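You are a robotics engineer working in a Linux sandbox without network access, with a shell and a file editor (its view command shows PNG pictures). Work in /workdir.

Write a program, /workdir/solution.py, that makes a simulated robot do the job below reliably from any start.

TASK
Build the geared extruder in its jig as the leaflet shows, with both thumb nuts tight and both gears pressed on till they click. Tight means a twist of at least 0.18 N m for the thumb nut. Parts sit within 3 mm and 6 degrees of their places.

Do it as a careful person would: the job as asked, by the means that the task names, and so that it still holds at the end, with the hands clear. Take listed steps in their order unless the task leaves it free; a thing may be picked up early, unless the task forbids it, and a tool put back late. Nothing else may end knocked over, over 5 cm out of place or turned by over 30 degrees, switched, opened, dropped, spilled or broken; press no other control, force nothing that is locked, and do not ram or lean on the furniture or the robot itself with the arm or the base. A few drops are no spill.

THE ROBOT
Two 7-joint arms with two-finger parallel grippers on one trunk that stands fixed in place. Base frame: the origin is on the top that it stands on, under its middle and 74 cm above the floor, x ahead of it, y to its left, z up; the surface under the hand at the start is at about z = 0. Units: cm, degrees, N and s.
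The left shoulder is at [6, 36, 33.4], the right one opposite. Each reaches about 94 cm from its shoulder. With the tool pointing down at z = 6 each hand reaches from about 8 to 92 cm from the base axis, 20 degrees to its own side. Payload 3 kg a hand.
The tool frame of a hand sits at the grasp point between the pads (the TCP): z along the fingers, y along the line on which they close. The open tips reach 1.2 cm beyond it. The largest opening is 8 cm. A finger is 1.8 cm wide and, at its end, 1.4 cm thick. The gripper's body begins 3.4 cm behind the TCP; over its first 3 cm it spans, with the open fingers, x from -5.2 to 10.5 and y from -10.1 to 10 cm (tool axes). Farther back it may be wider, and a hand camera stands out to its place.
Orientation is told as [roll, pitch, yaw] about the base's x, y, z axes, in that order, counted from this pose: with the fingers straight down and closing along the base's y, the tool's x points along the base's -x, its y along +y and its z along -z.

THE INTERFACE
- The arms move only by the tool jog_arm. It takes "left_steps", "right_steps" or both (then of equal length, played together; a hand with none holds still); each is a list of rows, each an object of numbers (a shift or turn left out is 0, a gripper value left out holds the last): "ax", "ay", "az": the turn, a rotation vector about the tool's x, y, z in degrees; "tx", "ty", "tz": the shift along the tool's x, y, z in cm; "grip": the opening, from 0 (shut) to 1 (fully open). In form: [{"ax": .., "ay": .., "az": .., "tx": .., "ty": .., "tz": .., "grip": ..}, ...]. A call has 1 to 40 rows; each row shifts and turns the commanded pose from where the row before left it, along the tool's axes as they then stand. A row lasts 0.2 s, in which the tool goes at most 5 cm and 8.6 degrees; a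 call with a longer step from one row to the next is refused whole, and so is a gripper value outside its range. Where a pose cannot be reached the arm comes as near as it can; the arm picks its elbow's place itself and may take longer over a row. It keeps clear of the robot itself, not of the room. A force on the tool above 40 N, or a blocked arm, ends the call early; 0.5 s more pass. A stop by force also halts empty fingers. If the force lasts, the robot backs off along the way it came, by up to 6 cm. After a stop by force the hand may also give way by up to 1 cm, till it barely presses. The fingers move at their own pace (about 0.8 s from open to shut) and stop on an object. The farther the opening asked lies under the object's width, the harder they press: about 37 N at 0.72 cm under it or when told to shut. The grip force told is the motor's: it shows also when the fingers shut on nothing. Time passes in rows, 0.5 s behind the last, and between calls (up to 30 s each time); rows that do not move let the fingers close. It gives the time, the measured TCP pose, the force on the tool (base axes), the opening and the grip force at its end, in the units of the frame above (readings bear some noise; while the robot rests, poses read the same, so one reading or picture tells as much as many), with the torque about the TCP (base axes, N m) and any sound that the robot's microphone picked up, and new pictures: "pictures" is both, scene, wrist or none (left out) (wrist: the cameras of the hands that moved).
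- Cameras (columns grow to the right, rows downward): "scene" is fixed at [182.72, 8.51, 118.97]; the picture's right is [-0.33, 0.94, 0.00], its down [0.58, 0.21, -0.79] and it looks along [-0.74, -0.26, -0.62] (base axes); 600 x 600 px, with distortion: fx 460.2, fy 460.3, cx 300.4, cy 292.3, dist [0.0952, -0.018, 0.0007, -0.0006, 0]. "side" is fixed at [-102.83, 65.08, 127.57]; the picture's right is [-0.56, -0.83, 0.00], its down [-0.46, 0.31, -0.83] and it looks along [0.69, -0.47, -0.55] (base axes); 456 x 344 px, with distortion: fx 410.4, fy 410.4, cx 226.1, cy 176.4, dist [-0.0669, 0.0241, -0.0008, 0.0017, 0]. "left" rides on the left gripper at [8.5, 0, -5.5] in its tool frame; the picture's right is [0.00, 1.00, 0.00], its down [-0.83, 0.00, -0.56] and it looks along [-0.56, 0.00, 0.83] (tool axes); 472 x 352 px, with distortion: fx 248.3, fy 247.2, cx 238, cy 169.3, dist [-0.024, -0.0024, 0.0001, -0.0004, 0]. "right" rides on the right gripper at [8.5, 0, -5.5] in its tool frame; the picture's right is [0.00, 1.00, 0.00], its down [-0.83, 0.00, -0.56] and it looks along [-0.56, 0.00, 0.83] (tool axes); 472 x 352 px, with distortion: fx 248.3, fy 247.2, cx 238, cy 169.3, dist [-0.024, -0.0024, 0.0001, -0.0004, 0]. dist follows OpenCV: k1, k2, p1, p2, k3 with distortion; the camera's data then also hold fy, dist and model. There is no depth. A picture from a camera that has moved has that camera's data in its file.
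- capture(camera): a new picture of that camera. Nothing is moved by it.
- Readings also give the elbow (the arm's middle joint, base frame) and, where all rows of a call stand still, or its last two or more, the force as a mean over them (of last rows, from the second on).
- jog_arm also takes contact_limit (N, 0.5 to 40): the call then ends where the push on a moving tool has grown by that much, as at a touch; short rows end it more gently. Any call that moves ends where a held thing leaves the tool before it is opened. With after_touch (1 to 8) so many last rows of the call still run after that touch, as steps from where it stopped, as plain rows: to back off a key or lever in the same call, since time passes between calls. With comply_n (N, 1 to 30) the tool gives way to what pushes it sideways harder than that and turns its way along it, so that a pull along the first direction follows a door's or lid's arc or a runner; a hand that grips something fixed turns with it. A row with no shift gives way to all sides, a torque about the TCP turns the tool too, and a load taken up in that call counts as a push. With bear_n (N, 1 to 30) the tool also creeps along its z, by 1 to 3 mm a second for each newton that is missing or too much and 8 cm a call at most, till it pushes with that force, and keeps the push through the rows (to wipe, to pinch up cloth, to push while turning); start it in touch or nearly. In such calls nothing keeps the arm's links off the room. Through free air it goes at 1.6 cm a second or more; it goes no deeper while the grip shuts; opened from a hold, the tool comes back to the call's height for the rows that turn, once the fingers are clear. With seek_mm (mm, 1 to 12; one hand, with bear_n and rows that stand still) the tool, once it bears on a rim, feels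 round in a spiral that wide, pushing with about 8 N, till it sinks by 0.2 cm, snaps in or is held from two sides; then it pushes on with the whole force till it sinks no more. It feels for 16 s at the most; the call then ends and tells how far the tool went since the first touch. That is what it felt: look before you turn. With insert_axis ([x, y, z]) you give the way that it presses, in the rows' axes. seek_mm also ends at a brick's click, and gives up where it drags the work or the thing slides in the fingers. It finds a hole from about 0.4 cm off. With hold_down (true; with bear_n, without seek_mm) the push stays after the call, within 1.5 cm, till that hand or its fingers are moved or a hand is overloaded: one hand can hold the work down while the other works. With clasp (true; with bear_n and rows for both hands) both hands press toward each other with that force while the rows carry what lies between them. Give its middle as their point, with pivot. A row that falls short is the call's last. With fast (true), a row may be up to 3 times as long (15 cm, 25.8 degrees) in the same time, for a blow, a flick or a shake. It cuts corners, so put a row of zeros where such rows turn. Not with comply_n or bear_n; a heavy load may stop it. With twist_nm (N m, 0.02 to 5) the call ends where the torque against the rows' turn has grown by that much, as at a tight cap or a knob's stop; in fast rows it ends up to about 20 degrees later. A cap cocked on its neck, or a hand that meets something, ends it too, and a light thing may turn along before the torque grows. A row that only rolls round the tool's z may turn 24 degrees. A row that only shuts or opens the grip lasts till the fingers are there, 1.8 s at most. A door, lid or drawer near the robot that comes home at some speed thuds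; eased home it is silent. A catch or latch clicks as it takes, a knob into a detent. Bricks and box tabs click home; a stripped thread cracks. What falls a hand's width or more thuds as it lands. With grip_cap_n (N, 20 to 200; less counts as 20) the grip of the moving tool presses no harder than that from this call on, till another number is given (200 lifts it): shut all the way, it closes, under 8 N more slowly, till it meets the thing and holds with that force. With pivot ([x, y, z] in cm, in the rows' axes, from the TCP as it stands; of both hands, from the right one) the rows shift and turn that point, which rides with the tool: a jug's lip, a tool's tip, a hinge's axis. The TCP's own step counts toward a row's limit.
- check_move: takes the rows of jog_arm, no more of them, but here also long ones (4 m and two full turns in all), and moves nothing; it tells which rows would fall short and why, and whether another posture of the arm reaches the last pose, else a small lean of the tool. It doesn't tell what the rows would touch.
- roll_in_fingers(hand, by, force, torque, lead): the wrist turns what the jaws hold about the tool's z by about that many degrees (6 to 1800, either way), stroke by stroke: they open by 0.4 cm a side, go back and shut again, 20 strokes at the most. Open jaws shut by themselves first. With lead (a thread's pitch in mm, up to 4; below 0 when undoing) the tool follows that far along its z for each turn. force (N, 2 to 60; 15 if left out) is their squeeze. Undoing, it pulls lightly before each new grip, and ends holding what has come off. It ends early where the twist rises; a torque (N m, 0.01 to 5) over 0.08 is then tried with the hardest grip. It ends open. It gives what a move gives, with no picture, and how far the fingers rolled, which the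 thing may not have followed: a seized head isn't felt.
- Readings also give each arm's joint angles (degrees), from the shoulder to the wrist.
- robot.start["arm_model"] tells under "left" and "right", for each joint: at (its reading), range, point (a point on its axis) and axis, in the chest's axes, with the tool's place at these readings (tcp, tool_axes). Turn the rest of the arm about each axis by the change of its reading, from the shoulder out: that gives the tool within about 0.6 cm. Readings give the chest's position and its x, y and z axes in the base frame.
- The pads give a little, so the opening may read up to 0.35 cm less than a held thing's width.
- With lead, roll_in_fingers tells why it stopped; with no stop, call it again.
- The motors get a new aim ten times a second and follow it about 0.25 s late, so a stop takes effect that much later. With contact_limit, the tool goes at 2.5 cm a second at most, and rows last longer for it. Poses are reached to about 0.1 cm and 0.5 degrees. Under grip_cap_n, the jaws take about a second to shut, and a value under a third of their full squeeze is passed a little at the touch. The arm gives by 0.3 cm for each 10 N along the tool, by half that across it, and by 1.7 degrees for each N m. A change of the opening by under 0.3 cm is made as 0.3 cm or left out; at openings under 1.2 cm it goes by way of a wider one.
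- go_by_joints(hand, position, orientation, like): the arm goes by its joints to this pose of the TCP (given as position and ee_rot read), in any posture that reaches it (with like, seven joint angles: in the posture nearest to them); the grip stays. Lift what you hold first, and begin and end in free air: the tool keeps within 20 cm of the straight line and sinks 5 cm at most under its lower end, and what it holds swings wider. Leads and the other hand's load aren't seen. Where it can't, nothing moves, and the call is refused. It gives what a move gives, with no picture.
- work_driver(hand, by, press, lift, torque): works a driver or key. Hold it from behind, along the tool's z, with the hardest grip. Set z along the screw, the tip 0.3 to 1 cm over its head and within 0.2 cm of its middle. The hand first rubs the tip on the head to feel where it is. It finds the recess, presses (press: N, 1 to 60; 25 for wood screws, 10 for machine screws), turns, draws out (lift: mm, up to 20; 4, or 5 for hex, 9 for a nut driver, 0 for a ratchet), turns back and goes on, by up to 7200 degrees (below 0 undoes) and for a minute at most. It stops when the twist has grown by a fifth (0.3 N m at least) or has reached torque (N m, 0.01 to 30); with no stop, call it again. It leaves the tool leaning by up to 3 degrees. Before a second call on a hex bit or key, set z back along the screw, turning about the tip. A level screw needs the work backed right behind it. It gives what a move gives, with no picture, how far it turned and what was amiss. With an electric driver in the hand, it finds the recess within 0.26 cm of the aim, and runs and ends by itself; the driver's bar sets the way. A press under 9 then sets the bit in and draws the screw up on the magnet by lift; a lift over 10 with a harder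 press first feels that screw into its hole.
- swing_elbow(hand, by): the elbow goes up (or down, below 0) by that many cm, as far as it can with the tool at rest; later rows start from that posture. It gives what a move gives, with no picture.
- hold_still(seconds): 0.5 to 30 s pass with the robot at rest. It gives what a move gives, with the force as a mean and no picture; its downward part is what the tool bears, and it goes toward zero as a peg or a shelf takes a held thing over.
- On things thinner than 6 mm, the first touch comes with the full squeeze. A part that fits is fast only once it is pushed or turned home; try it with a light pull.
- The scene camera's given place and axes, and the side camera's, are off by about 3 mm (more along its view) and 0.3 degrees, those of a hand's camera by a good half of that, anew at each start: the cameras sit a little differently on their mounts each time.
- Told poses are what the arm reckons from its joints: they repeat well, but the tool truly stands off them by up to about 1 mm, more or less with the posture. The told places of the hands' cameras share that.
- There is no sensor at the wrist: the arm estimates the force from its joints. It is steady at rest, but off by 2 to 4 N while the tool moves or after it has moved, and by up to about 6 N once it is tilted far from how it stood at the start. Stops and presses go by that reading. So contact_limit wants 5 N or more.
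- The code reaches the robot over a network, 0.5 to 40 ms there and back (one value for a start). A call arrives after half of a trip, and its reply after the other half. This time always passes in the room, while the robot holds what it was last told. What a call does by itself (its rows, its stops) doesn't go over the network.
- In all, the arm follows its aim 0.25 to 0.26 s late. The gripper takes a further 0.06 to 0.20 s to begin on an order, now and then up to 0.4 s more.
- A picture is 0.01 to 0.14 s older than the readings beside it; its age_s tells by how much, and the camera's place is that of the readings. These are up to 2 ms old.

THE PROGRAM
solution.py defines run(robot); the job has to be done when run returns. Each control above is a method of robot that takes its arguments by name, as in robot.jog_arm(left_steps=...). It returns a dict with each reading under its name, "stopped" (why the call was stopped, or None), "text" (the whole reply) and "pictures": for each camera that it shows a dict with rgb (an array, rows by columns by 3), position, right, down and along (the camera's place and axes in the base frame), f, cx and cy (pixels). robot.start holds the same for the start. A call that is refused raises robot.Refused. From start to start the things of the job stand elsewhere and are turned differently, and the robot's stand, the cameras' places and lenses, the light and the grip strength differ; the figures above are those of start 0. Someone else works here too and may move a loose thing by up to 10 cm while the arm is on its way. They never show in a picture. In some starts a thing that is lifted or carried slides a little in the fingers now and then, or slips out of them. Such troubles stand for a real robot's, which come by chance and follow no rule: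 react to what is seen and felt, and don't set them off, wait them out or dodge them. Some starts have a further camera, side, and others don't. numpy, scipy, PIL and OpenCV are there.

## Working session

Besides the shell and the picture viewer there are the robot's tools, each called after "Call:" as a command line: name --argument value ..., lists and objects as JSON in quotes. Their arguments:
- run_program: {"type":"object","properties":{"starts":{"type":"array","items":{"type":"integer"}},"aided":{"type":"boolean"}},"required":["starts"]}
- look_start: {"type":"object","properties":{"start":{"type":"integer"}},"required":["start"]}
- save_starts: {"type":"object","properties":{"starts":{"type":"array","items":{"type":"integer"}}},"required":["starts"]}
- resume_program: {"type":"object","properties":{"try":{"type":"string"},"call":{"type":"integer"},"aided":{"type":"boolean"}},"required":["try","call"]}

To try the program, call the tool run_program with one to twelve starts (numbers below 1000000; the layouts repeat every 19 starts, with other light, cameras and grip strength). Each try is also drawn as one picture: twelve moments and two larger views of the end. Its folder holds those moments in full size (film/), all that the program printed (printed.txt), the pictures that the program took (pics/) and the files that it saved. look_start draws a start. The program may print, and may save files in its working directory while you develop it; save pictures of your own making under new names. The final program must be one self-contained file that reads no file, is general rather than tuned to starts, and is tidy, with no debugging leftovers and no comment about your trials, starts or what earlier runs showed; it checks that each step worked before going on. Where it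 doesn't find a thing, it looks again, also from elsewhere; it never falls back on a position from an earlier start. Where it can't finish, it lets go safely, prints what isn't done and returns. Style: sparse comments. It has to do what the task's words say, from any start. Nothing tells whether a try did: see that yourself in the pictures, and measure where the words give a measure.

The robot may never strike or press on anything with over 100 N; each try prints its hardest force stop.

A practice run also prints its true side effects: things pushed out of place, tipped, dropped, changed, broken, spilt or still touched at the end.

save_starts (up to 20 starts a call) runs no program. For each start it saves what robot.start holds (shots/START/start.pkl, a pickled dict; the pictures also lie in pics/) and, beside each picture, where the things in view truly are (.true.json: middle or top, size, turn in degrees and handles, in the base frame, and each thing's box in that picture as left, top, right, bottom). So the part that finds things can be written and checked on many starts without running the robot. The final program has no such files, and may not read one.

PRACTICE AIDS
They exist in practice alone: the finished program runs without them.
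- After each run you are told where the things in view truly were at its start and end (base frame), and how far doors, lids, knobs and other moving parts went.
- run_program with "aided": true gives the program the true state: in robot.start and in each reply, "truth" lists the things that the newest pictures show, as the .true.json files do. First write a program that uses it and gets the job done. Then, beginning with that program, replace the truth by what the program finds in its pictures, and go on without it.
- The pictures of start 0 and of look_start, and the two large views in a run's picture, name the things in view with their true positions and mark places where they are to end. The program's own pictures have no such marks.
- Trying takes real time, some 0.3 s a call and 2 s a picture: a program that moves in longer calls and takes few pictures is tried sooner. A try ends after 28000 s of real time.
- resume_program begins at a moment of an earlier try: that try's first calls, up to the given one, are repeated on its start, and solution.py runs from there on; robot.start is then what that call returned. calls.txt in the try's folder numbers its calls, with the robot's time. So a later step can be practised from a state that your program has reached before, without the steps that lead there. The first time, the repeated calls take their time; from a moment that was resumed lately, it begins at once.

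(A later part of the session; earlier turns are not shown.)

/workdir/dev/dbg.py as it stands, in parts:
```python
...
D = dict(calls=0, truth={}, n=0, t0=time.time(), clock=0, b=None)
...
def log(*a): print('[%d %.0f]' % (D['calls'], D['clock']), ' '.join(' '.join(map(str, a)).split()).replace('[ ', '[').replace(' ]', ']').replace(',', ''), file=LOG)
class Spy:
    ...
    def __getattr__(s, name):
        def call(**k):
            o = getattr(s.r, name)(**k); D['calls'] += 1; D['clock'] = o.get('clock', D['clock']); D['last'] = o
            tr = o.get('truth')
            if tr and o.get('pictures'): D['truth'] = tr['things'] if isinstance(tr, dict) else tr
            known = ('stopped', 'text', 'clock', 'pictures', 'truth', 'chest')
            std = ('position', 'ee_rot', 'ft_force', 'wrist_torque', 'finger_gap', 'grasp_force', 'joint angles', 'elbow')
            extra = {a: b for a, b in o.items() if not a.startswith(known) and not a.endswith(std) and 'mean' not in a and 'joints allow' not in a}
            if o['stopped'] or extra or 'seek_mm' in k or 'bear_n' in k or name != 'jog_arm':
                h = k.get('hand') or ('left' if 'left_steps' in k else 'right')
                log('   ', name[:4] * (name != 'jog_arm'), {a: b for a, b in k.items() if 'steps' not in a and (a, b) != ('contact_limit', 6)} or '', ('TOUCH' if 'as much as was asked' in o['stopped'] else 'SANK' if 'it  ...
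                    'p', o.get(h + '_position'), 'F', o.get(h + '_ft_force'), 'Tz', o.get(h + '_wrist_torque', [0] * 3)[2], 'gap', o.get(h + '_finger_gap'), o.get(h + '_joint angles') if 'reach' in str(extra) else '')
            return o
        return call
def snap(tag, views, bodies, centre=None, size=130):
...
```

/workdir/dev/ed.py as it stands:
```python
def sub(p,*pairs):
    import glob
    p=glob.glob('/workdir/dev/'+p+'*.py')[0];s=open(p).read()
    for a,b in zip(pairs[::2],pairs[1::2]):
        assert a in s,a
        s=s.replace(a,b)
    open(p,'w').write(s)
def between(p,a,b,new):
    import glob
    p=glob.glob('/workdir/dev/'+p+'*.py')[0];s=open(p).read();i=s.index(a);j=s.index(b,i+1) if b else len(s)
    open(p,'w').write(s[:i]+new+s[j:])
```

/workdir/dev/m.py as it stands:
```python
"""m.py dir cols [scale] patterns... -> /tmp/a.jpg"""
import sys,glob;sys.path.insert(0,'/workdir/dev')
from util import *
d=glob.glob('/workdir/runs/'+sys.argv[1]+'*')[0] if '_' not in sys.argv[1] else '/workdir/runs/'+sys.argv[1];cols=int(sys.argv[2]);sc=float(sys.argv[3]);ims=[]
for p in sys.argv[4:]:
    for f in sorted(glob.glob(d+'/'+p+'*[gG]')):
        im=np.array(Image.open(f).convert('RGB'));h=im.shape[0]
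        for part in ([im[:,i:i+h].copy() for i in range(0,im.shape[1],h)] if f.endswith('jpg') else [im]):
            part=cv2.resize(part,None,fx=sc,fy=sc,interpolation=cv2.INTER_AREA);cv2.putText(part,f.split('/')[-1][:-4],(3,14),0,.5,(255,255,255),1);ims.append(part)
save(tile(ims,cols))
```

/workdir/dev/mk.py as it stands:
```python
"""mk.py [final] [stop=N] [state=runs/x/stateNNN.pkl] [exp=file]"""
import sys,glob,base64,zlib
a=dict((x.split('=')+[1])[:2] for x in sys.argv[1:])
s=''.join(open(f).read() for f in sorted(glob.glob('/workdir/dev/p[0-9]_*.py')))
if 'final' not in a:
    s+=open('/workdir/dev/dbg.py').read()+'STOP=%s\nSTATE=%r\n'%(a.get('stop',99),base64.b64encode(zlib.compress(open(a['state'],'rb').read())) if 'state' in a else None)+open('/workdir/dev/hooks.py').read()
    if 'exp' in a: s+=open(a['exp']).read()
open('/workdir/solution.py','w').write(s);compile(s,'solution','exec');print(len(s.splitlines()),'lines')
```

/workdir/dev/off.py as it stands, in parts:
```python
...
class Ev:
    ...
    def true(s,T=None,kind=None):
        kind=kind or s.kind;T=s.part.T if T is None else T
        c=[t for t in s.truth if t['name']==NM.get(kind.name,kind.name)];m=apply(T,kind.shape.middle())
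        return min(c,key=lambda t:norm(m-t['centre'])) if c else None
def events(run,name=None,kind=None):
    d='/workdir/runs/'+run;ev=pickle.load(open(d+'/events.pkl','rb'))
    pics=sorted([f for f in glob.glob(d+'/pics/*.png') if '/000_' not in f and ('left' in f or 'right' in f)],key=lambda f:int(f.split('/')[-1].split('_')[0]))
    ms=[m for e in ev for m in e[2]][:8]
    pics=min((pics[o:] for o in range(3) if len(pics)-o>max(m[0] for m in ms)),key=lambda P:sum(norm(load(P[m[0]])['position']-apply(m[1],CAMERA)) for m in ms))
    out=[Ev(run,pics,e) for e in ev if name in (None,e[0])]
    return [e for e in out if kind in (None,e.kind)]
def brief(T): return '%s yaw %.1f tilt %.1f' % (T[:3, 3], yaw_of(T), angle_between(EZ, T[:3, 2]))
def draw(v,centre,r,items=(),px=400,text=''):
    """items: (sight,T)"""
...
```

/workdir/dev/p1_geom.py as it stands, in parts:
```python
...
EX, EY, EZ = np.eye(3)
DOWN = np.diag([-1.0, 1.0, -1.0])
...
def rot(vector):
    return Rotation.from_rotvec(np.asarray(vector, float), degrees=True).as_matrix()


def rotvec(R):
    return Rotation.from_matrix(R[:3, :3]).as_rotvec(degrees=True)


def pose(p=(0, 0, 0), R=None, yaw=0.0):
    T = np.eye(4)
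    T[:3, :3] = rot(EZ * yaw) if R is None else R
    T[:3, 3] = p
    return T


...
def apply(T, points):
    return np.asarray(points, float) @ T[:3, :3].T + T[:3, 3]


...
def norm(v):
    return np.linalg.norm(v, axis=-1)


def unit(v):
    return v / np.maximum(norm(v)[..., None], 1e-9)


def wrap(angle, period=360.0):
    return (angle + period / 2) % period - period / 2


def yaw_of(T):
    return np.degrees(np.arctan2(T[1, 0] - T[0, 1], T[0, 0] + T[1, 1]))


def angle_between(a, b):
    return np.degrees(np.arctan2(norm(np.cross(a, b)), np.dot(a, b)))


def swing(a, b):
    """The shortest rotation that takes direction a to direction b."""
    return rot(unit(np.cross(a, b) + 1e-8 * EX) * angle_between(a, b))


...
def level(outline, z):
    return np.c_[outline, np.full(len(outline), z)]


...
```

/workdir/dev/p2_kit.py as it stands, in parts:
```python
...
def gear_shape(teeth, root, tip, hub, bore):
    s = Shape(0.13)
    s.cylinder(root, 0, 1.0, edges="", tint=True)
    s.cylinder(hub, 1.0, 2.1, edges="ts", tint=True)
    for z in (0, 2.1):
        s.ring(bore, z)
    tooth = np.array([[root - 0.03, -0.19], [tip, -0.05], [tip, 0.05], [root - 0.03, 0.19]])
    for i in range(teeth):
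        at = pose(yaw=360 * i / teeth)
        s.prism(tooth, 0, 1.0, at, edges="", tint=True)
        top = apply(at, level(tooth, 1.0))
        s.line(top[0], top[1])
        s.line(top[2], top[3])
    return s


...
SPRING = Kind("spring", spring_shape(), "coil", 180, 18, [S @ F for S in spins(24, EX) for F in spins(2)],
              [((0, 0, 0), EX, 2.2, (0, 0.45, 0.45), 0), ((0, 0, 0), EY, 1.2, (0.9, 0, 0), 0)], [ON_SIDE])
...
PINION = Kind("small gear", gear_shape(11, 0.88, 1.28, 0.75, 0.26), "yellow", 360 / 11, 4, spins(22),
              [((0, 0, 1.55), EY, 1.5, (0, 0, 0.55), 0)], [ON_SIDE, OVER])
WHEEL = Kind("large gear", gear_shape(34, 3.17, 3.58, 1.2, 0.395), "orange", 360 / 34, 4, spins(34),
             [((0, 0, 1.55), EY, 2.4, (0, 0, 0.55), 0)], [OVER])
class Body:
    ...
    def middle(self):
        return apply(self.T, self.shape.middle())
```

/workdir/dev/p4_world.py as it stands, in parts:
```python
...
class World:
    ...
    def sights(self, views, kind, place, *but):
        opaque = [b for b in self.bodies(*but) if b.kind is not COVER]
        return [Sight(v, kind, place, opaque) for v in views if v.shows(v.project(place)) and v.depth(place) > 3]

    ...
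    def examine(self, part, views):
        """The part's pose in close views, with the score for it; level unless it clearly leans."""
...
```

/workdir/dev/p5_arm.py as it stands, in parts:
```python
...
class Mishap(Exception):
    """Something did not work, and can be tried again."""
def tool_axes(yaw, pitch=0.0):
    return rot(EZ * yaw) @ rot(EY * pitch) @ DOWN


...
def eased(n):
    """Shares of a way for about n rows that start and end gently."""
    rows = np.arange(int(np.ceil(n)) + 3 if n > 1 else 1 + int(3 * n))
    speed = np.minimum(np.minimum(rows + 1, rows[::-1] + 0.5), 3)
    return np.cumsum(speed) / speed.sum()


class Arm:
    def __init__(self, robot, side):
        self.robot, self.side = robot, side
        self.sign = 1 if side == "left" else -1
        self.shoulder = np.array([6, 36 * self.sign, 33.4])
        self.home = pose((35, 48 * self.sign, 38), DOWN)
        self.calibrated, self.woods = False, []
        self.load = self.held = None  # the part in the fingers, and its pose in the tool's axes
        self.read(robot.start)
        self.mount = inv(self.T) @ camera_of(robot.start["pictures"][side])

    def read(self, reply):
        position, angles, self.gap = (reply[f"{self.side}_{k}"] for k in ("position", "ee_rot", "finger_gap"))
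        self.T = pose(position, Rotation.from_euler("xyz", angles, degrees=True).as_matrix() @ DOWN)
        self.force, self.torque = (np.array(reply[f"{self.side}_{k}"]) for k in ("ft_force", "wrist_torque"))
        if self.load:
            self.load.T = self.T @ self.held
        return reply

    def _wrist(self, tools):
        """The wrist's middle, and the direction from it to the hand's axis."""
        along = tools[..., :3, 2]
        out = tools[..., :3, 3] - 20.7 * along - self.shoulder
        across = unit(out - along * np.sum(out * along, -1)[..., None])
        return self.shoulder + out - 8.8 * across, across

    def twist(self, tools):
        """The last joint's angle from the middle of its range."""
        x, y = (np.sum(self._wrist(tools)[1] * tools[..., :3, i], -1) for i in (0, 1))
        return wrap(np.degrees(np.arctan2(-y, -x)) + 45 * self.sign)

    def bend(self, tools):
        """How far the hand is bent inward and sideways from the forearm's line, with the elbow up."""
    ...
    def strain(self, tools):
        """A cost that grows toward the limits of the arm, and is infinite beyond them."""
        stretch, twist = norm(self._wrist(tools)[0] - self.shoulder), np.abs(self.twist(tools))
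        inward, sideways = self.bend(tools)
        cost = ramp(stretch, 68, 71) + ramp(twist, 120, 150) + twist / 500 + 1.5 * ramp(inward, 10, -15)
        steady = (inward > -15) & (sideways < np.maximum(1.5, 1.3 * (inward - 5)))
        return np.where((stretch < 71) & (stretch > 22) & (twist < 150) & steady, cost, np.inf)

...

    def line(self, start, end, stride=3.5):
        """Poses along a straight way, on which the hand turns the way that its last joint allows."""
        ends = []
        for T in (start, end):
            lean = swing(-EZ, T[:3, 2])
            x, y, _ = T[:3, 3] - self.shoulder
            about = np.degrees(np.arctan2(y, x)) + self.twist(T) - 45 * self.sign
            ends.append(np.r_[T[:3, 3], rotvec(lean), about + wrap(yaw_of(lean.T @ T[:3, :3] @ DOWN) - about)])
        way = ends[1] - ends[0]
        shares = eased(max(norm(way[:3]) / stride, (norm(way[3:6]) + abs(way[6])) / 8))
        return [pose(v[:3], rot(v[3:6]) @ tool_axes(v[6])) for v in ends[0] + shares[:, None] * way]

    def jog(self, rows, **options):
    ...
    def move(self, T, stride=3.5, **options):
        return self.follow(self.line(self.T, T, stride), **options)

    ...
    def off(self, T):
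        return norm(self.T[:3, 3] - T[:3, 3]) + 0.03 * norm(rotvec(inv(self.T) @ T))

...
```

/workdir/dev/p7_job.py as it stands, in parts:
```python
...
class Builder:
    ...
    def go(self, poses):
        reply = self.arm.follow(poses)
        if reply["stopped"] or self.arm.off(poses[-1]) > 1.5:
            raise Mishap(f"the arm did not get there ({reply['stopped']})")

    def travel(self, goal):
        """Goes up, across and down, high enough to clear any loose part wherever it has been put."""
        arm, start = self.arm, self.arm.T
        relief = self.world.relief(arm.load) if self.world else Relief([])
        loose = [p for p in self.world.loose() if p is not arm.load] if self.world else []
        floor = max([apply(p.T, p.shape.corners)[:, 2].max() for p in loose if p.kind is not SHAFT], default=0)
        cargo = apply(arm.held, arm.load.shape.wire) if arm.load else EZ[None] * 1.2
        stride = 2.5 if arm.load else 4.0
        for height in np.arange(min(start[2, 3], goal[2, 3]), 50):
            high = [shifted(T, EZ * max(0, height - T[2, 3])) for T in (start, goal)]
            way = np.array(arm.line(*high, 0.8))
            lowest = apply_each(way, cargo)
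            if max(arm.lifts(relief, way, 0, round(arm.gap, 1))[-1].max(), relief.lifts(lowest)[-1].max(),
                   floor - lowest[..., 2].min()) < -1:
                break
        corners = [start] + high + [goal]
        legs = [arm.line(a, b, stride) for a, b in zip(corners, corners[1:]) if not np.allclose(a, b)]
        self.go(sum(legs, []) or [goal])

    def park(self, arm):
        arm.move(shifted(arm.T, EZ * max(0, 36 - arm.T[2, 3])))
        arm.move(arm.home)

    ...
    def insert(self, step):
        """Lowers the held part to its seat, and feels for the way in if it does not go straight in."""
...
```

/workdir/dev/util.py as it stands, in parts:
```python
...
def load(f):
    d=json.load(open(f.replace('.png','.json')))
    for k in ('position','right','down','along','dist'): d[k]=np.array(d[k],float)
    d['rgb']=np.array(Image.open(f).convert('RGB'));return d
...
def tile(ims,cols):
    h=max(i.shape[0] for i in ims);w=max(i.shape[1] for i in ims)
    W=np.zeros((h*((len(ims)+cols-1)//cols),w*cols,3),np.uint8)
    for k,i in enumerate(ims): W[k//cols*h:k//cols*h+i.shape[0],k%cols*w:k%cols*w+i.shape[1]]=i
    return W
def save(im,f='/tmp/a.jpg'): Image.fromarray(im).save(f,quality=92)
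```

Call:
resume_program --try "010_start0" --call 2 --aided true

```text
start 0: the program ran to its end; ended at 98 s after 36 calls; force stops 0; side effects: none; picture: runs/021_start0/film.png
truly, at the start (base frame, cm): extruder motor middle [72.5, 13.0, 4.0], turned -129.0 degrees; sealed bearing middle [75.7, -3.0, 2.0], turned 180.0 degrees; drive shaft middle [64.2, -3.0, 3.4], turned 180.0 degrees; idler arm middle [73.0, -14.5, 1.8], turned 103.0 degrees; sealed bearing middle [70.2, -3.0, 2.0], turned 180.0 degrees; idler spring middle [77.8, 6.7, 1.4], turned -98.0 degrees; filament guide middle [38.6, -1.7, 1.8], turned -112.0 degrees; cover plate middle [47.7, -9.0, 2.1], turned -180.0 degrees; thumb nut middle [14.9, 1.4, 1.6], turned 125.0 degrees; thumb nut middle [22.8, -0.8, 1.6], turned 141.0 degrees; small gear middle [15.5, -12.4, 1.9], turned 83.0 degrees; large gear middle [29.5, -10.7, 1.9], turned -111.0 degrees; extruder leaflet middle [47.5, -30.2, 13.3], turned 180.0 degrees; extruder frame middle [47.7, 6.0, 3.6], turned -180.0 degrees; extruder kit board middle [47.7, -1.5, 1.0], turned -180.0 degrees
truly, at the end (base frame, cm): extruder motor middle [72.5, 13.0, 4.0], turned -129.0 degrees; sealed bearing middle [75.7, -3.0, 2.0], turned 180.0 degrees; drive shaft middle [64.2, -3.0, 3.4], turned 180.0 degrees; idler arm middle [73.0, -14.5, 1.8], turned 103.0 degrees; sealed bearing middle [70.2, -3.0, 2.0], turned 180.0 degrees; idler spring middle [77.8, 6.7, 1.4], turned -98.0 degrees; filament guide middle [38.6, -1.7, 1.8], turned -112.0 degrees; cover plate middle [47.7, -9.0, 2.1], turned -180.0 degrees; thumb nut middle [14.9, 1.4, 1.6], turned 125.0 degrees; thumb nut middle [22.8, -0.8, 1.6], turned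 141.0 degrees; small gear middle [15.5, -12.4, 1.9], turned 83.0 degrees; large gear middle [29.5, -10.7, 1.9], turned -111.0 degrees; extruder leaflet middle [47.5, -30.2, 13.3], turned 180.0 degrees
built 0
```

```bash
cd /workdir && cat runs/021_start0/log.txt | cut -c1-250
```

```text
[23 9] left home [35. 48. 38.] bend 74 swing -12 elbow z 61.0 [-7 -47 -13 151 -10 74 -13]
[25 11] right home [35. -48. 38.] bend 74 swing 11 elbow z 61.11 [-8 -46 -12 151 -9 74 -14]
[26 15] right [15. -0. 38.] bend 70 swing -22 elbow z 62.49 [41 -39 29 143 19 73 -31]
[27 17] right [15. 0. 22.] bend 42 swing -16 elbow z 64.69 [40 -25 38 158 22 44 -31]
[28 18] right [15. 0. 16.] bend 30 swing -10 elbow z 65.52 [37 -14 43 161 19 31 -28]
[29 20] swin {'hand': 'right' 'by': 30} {' as far as the arm can': 'row 1'} p [14.92 0.02 16.01] F [0.4 -0.3 0.3] Tz -0.01 gap 8.0 [66.2 -11.0 10.7 161.2 4.2 29.8 -17.1]
[29 20] right swung [15. 0. 16.] bend 30 swing -2 elbow z 66.0 [66 -11 11 161 4 30 -17]
[30 22] right [15. 0. 10.] bend 17 swing 0 elbow z 64.81 [64 1 11 161 0 17 -14]
[31 25] right [15. -0. 10.] bend 18 swing 0 elbow z 64.91 [64 1 11 162 -1 18 76]
[32 28] right [47. 6. 14.] bend 38 swing -1 elbow z 59.62 [49 22 -3 120 1 38 45]
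[33 31] right [17. -8. 14.] bend 25 swing -2 elbow z 65.9 [64 -19 6 174 5 26 65]
[34 34] right [20. 8. 14.] bend 30 swing 1 elbow z 64.09 [62 6 10 145 -2 30 74]
[35 36] right [47. 6. 14.] bend 39 swing 1 elbow z 59.5 [44 22 2 119 -1 39 46]
[36 40] right [15. 3. 14.] bend 26 swing -1 elbow z 65.38 [60 -3 17 156 2 26 76]
[37 43] right [47. 6. 14.] bend 39 swing 1 elbow z 59.58 [44 22 2 119 -1 39 47]
[38 46] right [75. 0. 14.] bend 64 swing -1 elbow z 43.9 [28 57 -1 59 1 64 27]
[39 48] right [47. 6. 14.] bend 39 swing 1 elbow z 59.5 [43 22 3 119 -2 38 47]
[41 55] right home [35. -48. 38.] bend 74 swing 32 elbow z 57.77 [16 -54 -30 150 -25 80 2]
[42 60] left [15. 0. 38.] bend 70 swing 21 elbow z 62.68 [43 -38 28 143 18 73 -30]
[43 62] left [15. -0. 22.] bend 41 swing 14 elbow z 64.92 [42 -25 36 158 21 44 -30]
[44 63] left [15. -0. 16.] bend 30 swing 9 elbow z 65.59 [39 -14 41 161 17 31 -26]
[45 64] swin {'hand': 'left' 'by': 30} {' as far as the arm can': 'row 1'} p [15.06 -0.0 16.02] F [-0.5 0.3 1.6] Tz 0.23 gap 8.0 [38.9 -13.7 40.5 160.7 17.0 30.9 -26.0]
[45 64] left swung [15. -0. 16.] bend 30 swing 9 elbow z 65.6 [39 -14 40 161 17 31 -26]
[46 66] left [15. -0. 10.] bend 18 swing -1 elbow z 64.82 [32 2 44 161 -3 18 -12]
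[47 69] left [15. 0. 10.] bend 17 swing -1 elbow z 64.9 [36 1 40 162 -3 17 78]
[48 72] left [47. 6. 14.] bend 33 swing -5 elbow z 62.6 [16 13 20 135 -8 33 42]
[49 75] left [17. -8. 14.] bend 29 swing -4 elbow z 64.21 [39 6 36 146 -8 29 82]
[50 77] left [20. 8. 14.] bend 25 swing 9 elbow z 65.61 [39 -18 31 171 21 27 50]
[51 80] left [47. 6. 14.] bend 33 swing -5 elbow z 62.5 [17 13 19 136 -7 33 41]
[52 83] left [15. 3. 14.] bend 25 swing 9 elbow z 65.59 [41 -14 39 166 20 26 61]
[53 86] left [47. 6. 14.] bend 33 swing -5 elbow z 62.61 [16 12 19 136 -7 33 41]
[54 89] left [75. 0. 14.] bend 64 swing -12 elbow z 43.9 [20 57 12 59 -11 65 32]
[55 92] left [47. 6. 14.] bend 32 swing -4 elbow z 62.6 [18 12 17 136 -7 32 41]
[57 98] left home [35. 48. 38.] bend 74 swing -15 elbow z 60.69 [-2 -47 -16 151 -12 75 -11]
[57 98] END real 73 cpu 1 built 0
```

```bash
cd /workdir && python3 - <<'E'
import sys; sys.path.insert(0,'dev')
from ed import *
sub('p5','pose((35, 48 * self.sign, 38), DOWN)','pose((50, 44 * self.sign, 34), DOWN)',
'''        if self.load:
            self.load.T''','''        self.elbow, self.joints = reply[f"{self.side}_elbow"], reply[f"{self.side}_joint angles"]
        if self.load:
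            self.load.T''',
'(stretch > 22)','(stretch > 24)',
'''        return [pose(v[:3], rot(v[3:6]) @ tool_axes(v[6])) for v in ends[0] + shares[:, None] * way]
''','''        points = ends[0] + shares[:, None] * way
        out = points[:, :2] - self.shoulder[:2]
        least = min(norm(end[:2] - self.shoulder[:2]) for end in ends)
        points[:, :2] += unit(out) * (least - norm(out)).clip(0)[:, None]
        return [pose(v[:3], rot(v[3:6]) @ tool_axes(v[6])) for v in points]

    def raise_elbow(self):
        """Puts the elbow up again if it has wandered to a side."""
        out = unit(self._wrist(self.T)[0] - self.shoulder)
        if angle_between(np.cross(out, EZ), np.cross(out, self.elbow - self.shoulder)) > 22:
            self.read(self.robot.swing_elbow(hand=self.side, by=30))
''','"""Poses along a straight way, on which','"""Poses along a way that keeps off the shoulder, and on which')
sub('p7','''            raise Mishap(f"the arm did not get there ({reply['stopped']})")
''','''            raise Mishap(f"the arm did not get there ({reply['stopped']})")
        self.arm.raise_elbow()
''','36 - arm.T[2, 3]','34 - arm.T[2, 3]')
sub('dbg',"            return o\n","""            for a in D['b'].arms if D['b'] else ():
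                if a.side + '_steps' in k or k.get('hand') == a.side:
                    a.read(o); u = unit(a._wrist(a.T)[0] - a.shoulder); sw = angle_between(np.cross(u, EZ), np.cross(u, a.elbow - a.shoulder))
                    if sw > 30 or abs(a.joints[4]) > 60: log('ELBOW', a.side, '%.0f' % sw, a.T[:3, 3].round(), 'bend %.0f %.0f' % a.bend(a.T), np.rint(a.joints).astype(int))
            return o
""","or name != 'jog_arm':","or name != 'jog_arm':\n                if name == 'swing_elbow': extra = {}")
E
python3 dev/mk.py state=runs/015_start0/state354.pkl exp=/tmp/e6.py
```

```text
1667 lines
```

Call:
resume_program --try "015_start0" --call 354 --aided true

```text
start 0: the program ran to its end; ended at 1001 s after 3 calls; force stops 0; side effects: none; picture: runs/022_start0/film.png
truly, at the start (base frame, cm): extruder motor middle [72.5, 13.0, 4.0], turned -129.0 degrees; sealed bearing middle [75.7, -3.0, 2.0], turned 180.0 degrees; drive shaft middle [64.2, -3.0, 3.4], turned 180.0 degrees; idler arm middle [73.0, -14.5, 1.8], turned 103.0 degrees; sealed bearing middle [70.2, -3.0, 2.0], turned 180.0 degrees; idler spring middle [77.8, 6.7, 1.4], turned -98.0 degrees; filament guide middle [38.6, -1.7, 1.8], turned -112.0 degrees; cover plate middle [47.7, -9.0, 2.1], turned -180.0 degrees; thumb nut middle [14.9, 1.4, 1.6], turned 125.0 degrees; thumb nut middle [22.8, -0.8, 1.6], turned 141.0 degrees; small gear middle [15.5, -12.4, 1.9], turned 83.0 degrees; large gear middle [29.5, -10.7, 1.9], turned -111.0 degrees; extruder leaflet middle [47.5, -30.2, 13.3], turned 180.0 degrees; extruder frame middle [47.7, 6.0, 3.6], turned -180.0 degrees; extruder kit board middle [47.7, -1.5, 1.0], turned -180.0 degrees
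truly, at the end (base frame, cm): extruder motor middle [50.8, 6.0, 4.5], turned -90.0 degrees; sealed bearing middle [44.2, 6.0, 4.2], turned 104.0 degrees; drive shaft middle [46.3, 6.0, 5.5], turned -99.0 degrees; idler arm middle [43.8, 6.8, 4.0], turned -178.0 degrees; sealed bearing middle [46.3, 6.0, 3.4], turned -123.0 degrees; idler spring middle [42.0, 8.1, 3.6], turned -179.0 degrees; filament guide middle [45.9, 8.8, 4.0], turned -180.0 degrees; cover plate middle [47.6, 6.0, 5.5], turned -180.0 degrees; thumb nut middle [14.9, 1.4, 1.6], turned 125.0 degrees; thumb nut middle [41.1, 6.0, 6.6], turned -13.0 degrees; small gear middle [15.5, -12.4, 1.9], turned 83.0 degrees; large gear middle [29.5, -10.7, 1.9], turned -111.0 degrees; extruder leaflet middle [47.5, -30.2, 13.3], turned 180.0 degrees
Refused('row 7 steps farther than a row can; nothing moved')
built 9
```

```bash
cd /workdir && cat runs/022_start0/log.txt | cut -c1-260 | grep -v '^  ' | grep -v 'settle\|track'; python3 dev/m.py 022_start0 5 0.75 'd4*ex' 'd5*ex' 'd[45]*ld'
```

```text
[354 0] plan 2.02 right gap 4.0 yaw 128 lean 7 direct
Traceback (most recent call last):
Refused: row 7 steps farther than a row can; nothing moved
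[356 1001] END real 7 cpu 1 built 9Traceback (most recent call last):
  File "/workdir/dev/m.py", line 10, in <module>
    save(tile(ims,cols))
         ~~~~^^^^^^^^^^
  File "/workdir/dev/util.py", line 26, in tile
    h=max(i.shape[0] for i in ims);w=max(i.shape[1] for i in ims)
ValueError: max() iterable argument is empty
```

```bash
cd /workdir && python3 - <<'E'
import sys; sys.path.insert(0,'dev')
from ed import *
between('p5','    def line(','    def raise_elbow','''    def way(self, start, end, stride=3.5):
        """Poses along a way that curves round the shoulder, on which the hand turns as its last joint allows."""
        ends = []
        for T in (start, end):
            x, y, z = T[:3, 3] - self.shoulder
            bearing = np.degrees(np.arctan2(y, x))
            R = rot(-EZ * bearing) @ T[:3, :3]
            lean, about = swing(-EZ, R[:, 2]), self.twist(T) - 45 * self.sign
            ends.append(np.r_[np.hypot(x, y), z, bearing, about + wrap(yaw_of(lean.T @ R @ DOWN) - about), rotvec(lean)])
        change, most = ends[1] - ends[0], np.abs(ends).max(0)
        sweep = np.radians(abs(change[2]))
        length = norm(np.r_[change[:2], most[0] * sweep])
        angle = abs(change[2] + change[3]) + norm(change[4:]) + norm(most[4:]) * sweep
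        return [pose(self.shoulder, yaw=bearing) @ pose((out, 0, z), rot(lean) @ tool_axes(yaw))
                for out, z, bearing, yaw, *lean in ends[0] + eased(max(length / stride, angle / 8))[:, None] * change]

''')
sub('p5','self.line(','self.way(')
sub('p7','arm.line(','arm.way(')
E
python3 dev/mk.py state=runs/015_start0/state354.pkl exp=/tmp/e6.py
```

```text
1667 lines
```

Call:
resume_program --try "015_start0" --call 354 --aided true

```text
start 0: the program ran to its end; ended at 1368 s after 137 calls; force stops 0; side effects: none; picture: runs/023_start0/film.png
truly, at the start (base frame, cm): extruder motor middle [72.5, 13.0, 4.0], turned -129.0 degrees; sealed bearing middle [75.7, -3.0, 2.0], turned 180.0 degrees; drive shaft middle [64.2, -3.0, 3.4], turned 180.0 degrees; idler arm middle [73.0, -14.5, 1.8], turned 103.0 degrees; sealed bearing middle [70.2, -3.0, 2.0], turned 180.0 degrees; idler spring middle [77.8, 6.7, 1.4], turned -98.0 degrees; filament guide middle [38.6, -1.7, 1.8], turned -112.0 degrees; cover plate middle [47.7, -9.0, 2.1], turned -180.0 degrees; thumb nut middle [14.9, 1.4, 1.6], turned 125.0 degrees; thumb nut middle [22.8, -0.8, 1.6], turned 141.0 degrees; small gear middle [15.5, -12.4, 1.9], turned 83.0 degrees; large gear middle [29.5, -10.7, 1.9], turned -111.0 degrees; extruder leaflet middle [47.5, -30.2, 13.3], turned 180.0 degrees; extruder frame middle [47.7, 6.0, 3.6], turned -180.0 degrees; extruder kit board middle [47.7, -1.5, 1.0], turned -180.0 degrees
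truly, at the end (base frame, cm): extruder motor middle [50.9, 5.9, 4.5], turned -90.0 degrees; drive shaft middle [46.3, 5.9, 5.5], turned -99.0 degrees; idler arm middle [43.8, 6.7, 4.0], turned -178.0 degrees; idler spring middle [42.0, 7.9, 3.6], turned 180.0 degrees; filament guide middle [45.9, 8.7, 4.0], turned 180.0 degrees; cover plate middle [47.6, 5.9, 5.5], turned -180.0 degrees; thumb nut middle [54.3, 5.9, 6.6], turned 81.0 degrees; thumb nut middle [41.2, 6.0, 6.6], turned -13.0 degrees; small gear middle [50.9, 5.9, 7.0], turned -157.0 degrees; large gear middle [46.3, 5.9, 7.0], turned -10.0 degrees; extruder frame middle [47.7, 6.0, 3.6], turned 180.0 degrees; extruder kit board middle [47.7, -1.5, 1.0], turned 180.0 degrees; extruder leaflet middle [47.5, -30.2, 13.3], turned 180.0 degrees
built 12
```

```bash
cd /workdir && cat runs/023_start0/log.txt | sed 's/stopped in row//; s/; the commanded pose is now the measured one//' | cut -c1-260 | grep -v '^  ' | grep -v 'settle\|track'; python3 dev/m.py 023_start0 5 0.75 'd4*ex' 'd5*ex' 'd[45]*ld'
```

```text
[354 0] plan 2.02 right gap 4.0 yaw 128 lean 7 direct
[360 1012] examine thumb nut 0.69 [14.85 1.48 0.82] yaw -35.8 tilt 0.0 | true [14.9 1.4 1.6] yaw 125.0 tilt 0 err [-0.05 0.08 -0.03]
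[360 1012] plan 0.48 right gap 4.0 yaw 129 lean 0 direct
[371 1036] load gap 2.51 score 0.51 change [-0. 0.01 -0.] [0. -0.02 0.] | true [14.8 1.4 4.5] yaw 125.0 tilt 0 err [-0.01 0.04 0.02]
[373 1046] load gap 2.51 score 0.59 change [-0.01 -0. -0.] [-0. 0. -0.] | true [54.3 6.1 9.2] yaw -3.0 tilt 0 err [-0.01 0.1 -0.01]
[373 1046] seat tool [54.14 6.14 7.33]
[377 1057] TOUCH p [54.2 6.1 7.95] F [0.5 2.5 1.1] Tz 0.09 gap 2.51
[378 1063] {'bear_n': 8 'seek_mm': 2} SANK {' since the first touch': [-0.02 -0.1 0.01]} p [54.2 6.0 7.97] F [1.8 1.8 0.2] Tz 0.09 gap 2.51
[378 1063]  3 (right hand): it sank and bears again or is held from two sides
[379 1065] {'bear_n': 5 'grip_cap_n': 20} p [54.22 6.04 7.93] F [2.9 4.5 4.3] Tz 0.02 gap 2.54
[381 1071] 0 [54.18 6.09 7.67] -58.3 2.39 [0.3 3.6 -0.2]
[383 1076] 1 [54.18 5.98 7.96] -58.2 2.54 [-1.6 4.3 -0.8]
[385 1083] 2 [54.21 5.98 7.89] -57.9 2.36 [0.2 7.2 -0.9]
[387 1089] 3 [54.21 5.99 7.83] -57.8 2.54 [1.2 4.2 0.2]
[389 1096] {'twist_nm': 0.25} STOP: 6 (right hand): the torque grew by the amount asked p [54.19 6.04 7.8] F [-1.3 1.9 -1.2] Tz 0.12 gap 2.36
[389 1096] 4 [54.19 6.04 7.8] -34.1 2.36 [-1.3 1.9 -1.2]
[390 1099] | true [54.3 6.0 7.0] yaw 126.0 tilt 0 err [-0.09 0.15 -0.45]
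[391 1108] -57.69816741079836 | true [54.3 5.9 7.0] yaw 10.0 tilt 0 err [-0.09 0.25 -0.45]
[393 1113] 5 [54.2 6.07 7.74] -58.5 2.48 [1.8 2.3 -0.6]
[395 1118] 6 [54.17 6.08 7.79] -57.9 2.45 [-0.7 2.9 -0.2]
[397 1124] 7 [54.17 5.97 7.73] -57.8 2.42 [-2.3 4.3 0.2]
[399 1130] 8 [54.18 6.02 7.67] -57.9 2.51 [-3. 4.4 -0.3]
[401 1135] 9 [54.2 6.08 7.63] -58.3 2.33 [-1.5 5.4 0.7]
[403 1140] 10 [54.21 5.95 7.7] -57.7 2.51 [-0.7 4.8 -0.2]
[405 1146] 11 [54.23 5.96 7.58] -58.1 2.42 [-1.3 5.5 0.4]
[407 1152] 12 [54.23 6.05 7.53] -57.9 2.45 [-1.1 4.2 0.]
[409 1158] 13 [54.17 5.99 7.59] -58.3 2.51 [1.8 6.4 0.4]
[411 1164] 14 [54.23 5.98 7.42] -57.8 2.36 [-0.3 6.3 -0.7]
[413 1170] 15 [54.18 6. 7.48] -57.8 2.51 [-0.9 4.7 -0.5]
[415 1174] {'twist_nm': 0.25} STOP: 6 (right hand): the torque grew by the amount asked p [54.24 6.01 7.4] F [0.4 2.0 -0.4] Tz -0.28 gap 2.33
[415 1174] 16 [54.24 6.01 7.4] -31.0 2.33 [0.4 2. -0.4]
[416 1178] | true [54.2 5.9 6.6] yaw 82.0 tilt 0 err [0.01 0.25 -0.05]
[417 1179] {'twist_nm': 0.4 'pictures': 'wrist'} STOP: 3 (right hand): the torque grew by the amount asked p [54.19 5.92 7.38] F [-0.6 -0.3 1.0] Tz -0.22 gap 2.33
[417 1179] 56.798167410798364 | true [54.2 5.9 6.6] yaw 80.0 tilt 0 err [0.01 0.25 -0.05]
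[424 1189] examine thumb nut 0.62 [54.24 6.02 5.79] yaw -11.6 tilt 0.0 | true [54.2 5.9 6.6] yaw 81.0 tilt 0 err [0.04 0.12 -0.06]
[424 1189] MISFIT [0.04 -0. 0.]
[424 1189] plan 0.91 left gap 2.9 yaw -131 lean 7 direct
[427 1207] ELBOW left 38 [16. -15. 8.] bend 55 0 [29 45 53 115 -39 65 5]
[428 1208] swin {'hand': 'left' 'by': 30} p [15.87 -14.98 7.73] F [0.2 -0.1 -0.2] Tz 0.06 gap 7.97
[431 1213] examine small gear 0.70 [15.57 -12.5 0.83] yaw 18.1 tilt 0.0 | true [15.5 -12.4 1.9] yaw 83.0 tilt 0 err [0.09 -0.1 -0.02]
[431 1213] plan 1.91 left gap 2.9 yaw -113 lean 12 direct
[440 1235] load gap 1.33 score 0.70 change [-0. -0.01 -0.16] [0. -0.75 -0.02] | true [16.0 -12.6 4.8] yaw 86.0 tilt 11 err [0.08 -0.09 0.1]
[442 1246] load gap 1.33 score 0.65 change [0. 0. 0.] [0. -0. -0.01] | true [50.8 5.9 10.8] yaw -160.0 tilt 1 err [0.07 0.02 0.03]
[442 1246] seat tool [50.89 5.89 8.14]
[447 1256] TOUCH p [50.88 5.86 8.37] F [-0.3 -1.0 2.8] Tz 0.12 gap 1.33
[448 1263] {'bear_n': 10 'seek_mm': 3} SANK {' since the first touch': [-0.04 0.01 0.0]} p [50.82 5.86 8.35] F [-0.3 -0.3 3.7] Tz 0.22 gap 1.33
[448 1263]  3 (left hand): it sank and bears again or is held from two sides
[449 1265] {'bear_n': 15} p [50.91 5.84 8.3] F [-3.7 2.1 15.1] Tz 0.24 gap 1.33
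[449 1265] []
[450 1267] {'bear_n': 20} {'heard': 'snap'} p [50.89 5.86 8.19] F [-5.2 4.6 19.8] Tz 0.19 gap 1.33
[450 1267] ['heard: snap']
[451 1269] {'bear_n': 25} p [50.93 5.84 8.19] F [-6.8 5.5 24.2] Tz 0.19 gap 1.33
[451 1269] []
[452 1271] {'bear_n': 30} p [51.0 5.83 8.19] F [-7.4 4.9 30.1] Tz 0.21 gap 1.33
[452 1271] []
[459 1283] examine small gear 0.74 [50.99 5.83 5.99] yaw 5.7 tilt 0.0 | true [50.9 5.8 7.0] yaw -158.0 tilt 0 err [0.11 0.03 0.04]
[459 1283] MISFIT [0.03 0.09 0.]
[459 1283] plan 0.17 left gap 3.8 yaw -106 lean 0 direct
[463 1293] examine large gear 0.81 [29.63 -10.78 0.85] yaw 0.6 tilt 0.0 | true [29.5 -10.7 1.9] yaw -111.0 tilt 0 err [0.13 -0.08 0.]
[463 1293] plan 0.17 left gap 3.8 yaw -105 lean 0 direct
[472 1318] load gap 2.29 score 0.77 change [-0.02 0.01 -0.] [-0.01 -0.04 0.33] | true [29.5 -10.7 4.8] yaw -111.0 tilt 0 err [0.07 -0.02 0.08]
[474 1330] load gap 2.29 score 0.68 change [-0.01 -0. -0.] [-0.01 -0.04 0.15] | true [46.3 5.7 10.9] yaw -5.0 tilt 0 err [0.12 0.03 0.06]
[474 1330] seat tool [46.44 5.74 8.27]
[479 1340] TOUCH p [46.46 5.74 8.47] F [0.1 -1.6 3.0] Tz 0.2 gap 2.29
[480 1347] {'bear_n': 10 'seek_mm': 3} SANK {' since the first touch': [-0.38 0.32 0.0]} p [46.11 6.09 8.48] F [0.3 -2.7 0.7] Tz 0.09 gap 2.26
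[480 1347]  3 (left hand): it sank and bears again or is held from two sides
[481 1349] {'bear_n': 15} p [46.23 6.03 8.4] F [0.9 -1.0 12.6] Tz 0.23 gap 2.23
[481 1349] []
[482 1352] {'bear_n': 20} {'heard': 'snap'} p [46.26 6.02 8.27] F [-1.1 0.6 19.3] Tz 0.27 gap 2.23
[482 1352] ['heard: snap']
[483 1354] {'bear_n': 25} p [46.32 6.01 8.19] F [-2.0 2.1 24.3] Tz 0.34 gap 2.23
[483 1354] []
[484 1356] {'bear_n': 30} p [46.35 6.01 8.19] F [-3.8 3.1 29.4] Tz 0.34 gap 2.23
[484 1356] []
[491 1368] examine large gear 0.71 [46.41 5.94 7.95] yaw 115.3 tilt 180.0 | true [46.3 5.9 7.0] yaw -10.0 tilt 0 err [0.11 0.04 -0.1]
[491 1368] MISFIT [0.14 -0.05 180.]
[491 1368] END real 677 cpu 61 built 12
```

```bash
cd /workdir
cp /tmp/e6.py dev/e6_nuts.txt; ls runs/023_start0/*.jpg | tr '\n' ' ' | sed 's/runs\/023_start0\///g'; python3 dev/m.py 023_start0 4 0.9 'd431*ex' d440 d442_ld 'd459*ex' d472 d474_ld 'd491*ex'
```

```text
d360_ex.jpg d362_tr.jpg d371_ld.jpg d373_ld.jpg d373_tr.jpg d424_ex.jpg d424_tr.jpg d431_ex.jpg d433_tr.jpg d440_ld.jpg d442_ld.jpg d442_tr.jpg d459_ex.jpg d459_tr.jpg d463_ex.jpg d465_tr.jpg d472_ld.jpg d474_ld.jpg d474_tr.jpg d491_ex.jpg d491_tr.jpg 
```

View /tmp/a.jpg

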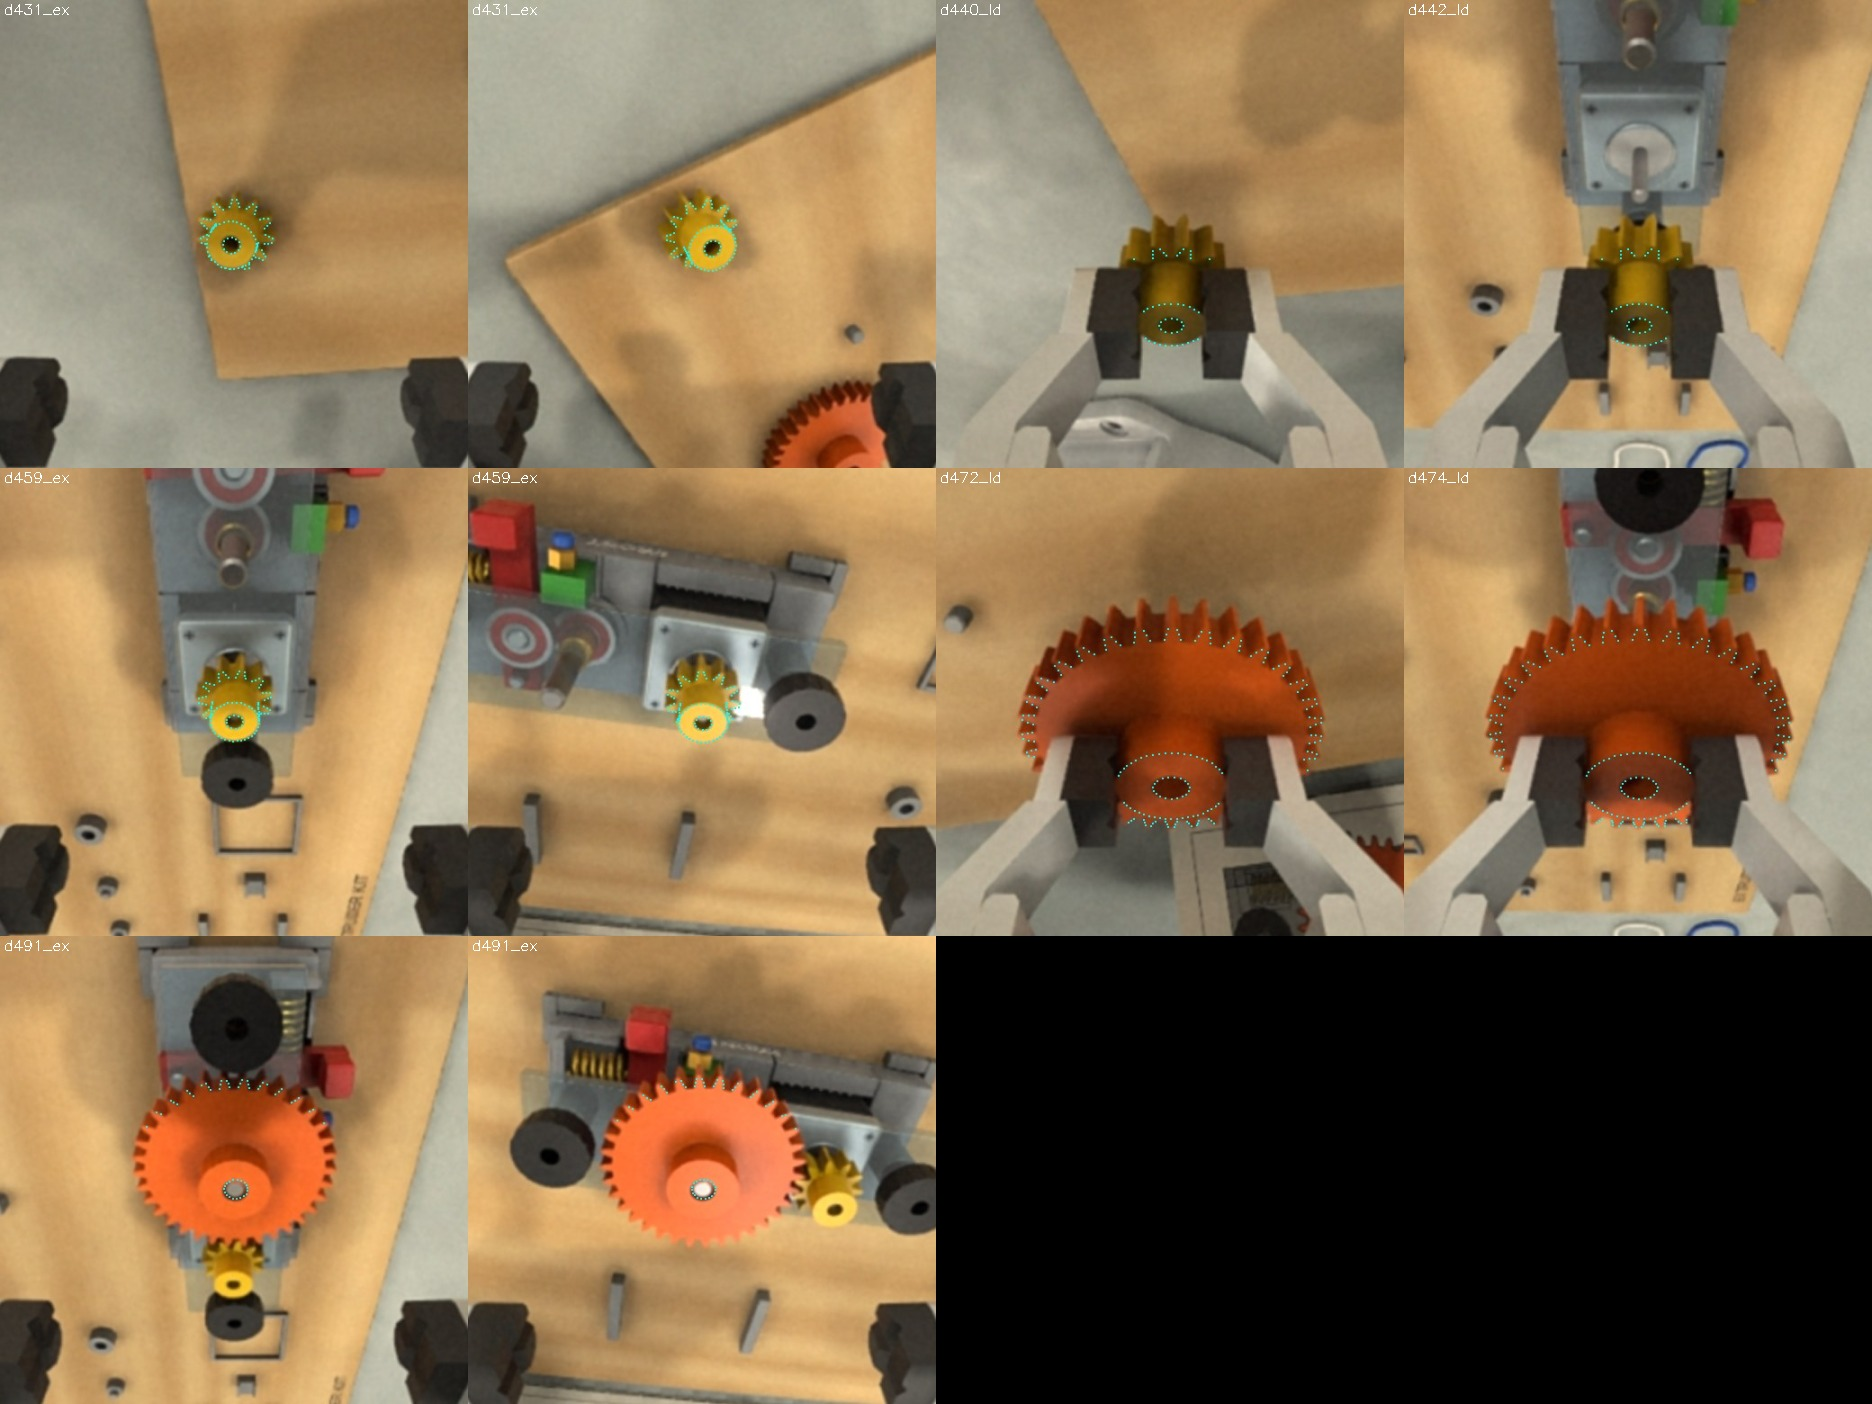

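```bash
cd /workdir && python3 - <<'E'
import sys; sys.path.insert(0,'dev')
from ed import *
sub('p2','''        top = apply(at, level(tooth, 1.0))
        s.line(top[0], top[1])
        s.line(top[2], top[3])
''','''        for z, flank in product((0, 1.0), (tooth[:2], tooth[2:])):
            s.line(*apply(at, level(flank, z)))
''')
E
cat > /tmp/t.py <<'E'
exec(open('/workdir/dev/off.py').read())
import time
ims=[]
for e in events('013_start0',None,SPRING)+events('023_start0','examine',WHEEL)+events('023_start0','examine',PINION):
    t=time.time()
    sc,T=e.world.examine(e.part,e.views) if e.name=='examine' else (0,e.part.T)
    print(e.name,e.kind.name,round(sc,2),brief(T),apply(T,e.kind.shape.middle())-e.true(T)['centre'],round(time.time()-t,1))
    for v in e.views if e.kind is SPRING else []:
        sg=e.world.sights([v],SPRING,e.part.middle(),e.part)[0]
        ims.append(draw(v,e.part.middle(),40,[(sg,T)],240,e.name+str(e.call)))
        v.image=np.dstack([sg.tint*255]*3);ims.append(draw(v,e.part.middle(),40,[(sg,T)],240))
save(tile(ims,8))
E
python3 /tmp/t.py
```

```text
examine spring 0.63 [77.76  6.72  1.37] yaw 82.3 tilt 0.0 [ 0.06  0.02 -0.03] 2.1
track spring 0 [77.76  6.72  1.37] yaw 82.3 tilt 0.0 [ 0.06  0.02 -0.03] 0.0
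load spring 0 [77.8   6.68  4.09] yaw -97.8 tilt 14.6 [ 0.1   0.08 -0.01] 0.0
examine spring 0.59 [48.89 -2.13  1.29] yaw 0.9 tilt 16.6 [ 0.09 -0.03 -0.11] 1.5
track spring 0 [48.89 -2.13  1.29] yaw 0.9 tilt 16.6 [ 0.09 -0.03 -0.11] 0.0
load spring 0 [48.77 -2.13  4.26] yaw 5.9 tilt 17.2 [ 0.07 -0.03 -0.14] 0.0
load spring 0 [42.03  8.15  6.62] yaw 0.0 tilt 0.3 [ 0.13 -0.05 -0.08] 0.0
examine spring 0.56 [42.    8.    3.23] yaw 0.3 tilt 0.0 [ 0.   -0.1  -0.37] 2.1
examine large gear 0.06 [ 29.61 -11.54   1.89] yaw 7.6 tilt 0.0 [ 0.11 -0.84  1.04] 3.8
examine large gear 0.44 [46.2   5.58  6.47] yaw 0.8 tilt 0.0 [-0.1  -0.32  0.52] 2.1
examine small gear 0.22 [ 17.06 -13.38   0.67] yaw 102.9 tilt 98.2 [ 1.2  -0.   -1.39] 2.7
examine small gear 0.42 [50.81  5.53  6.26] yaw 6.5 tilt 18.4 [-0.25  0.01  0.26] 1.9
```

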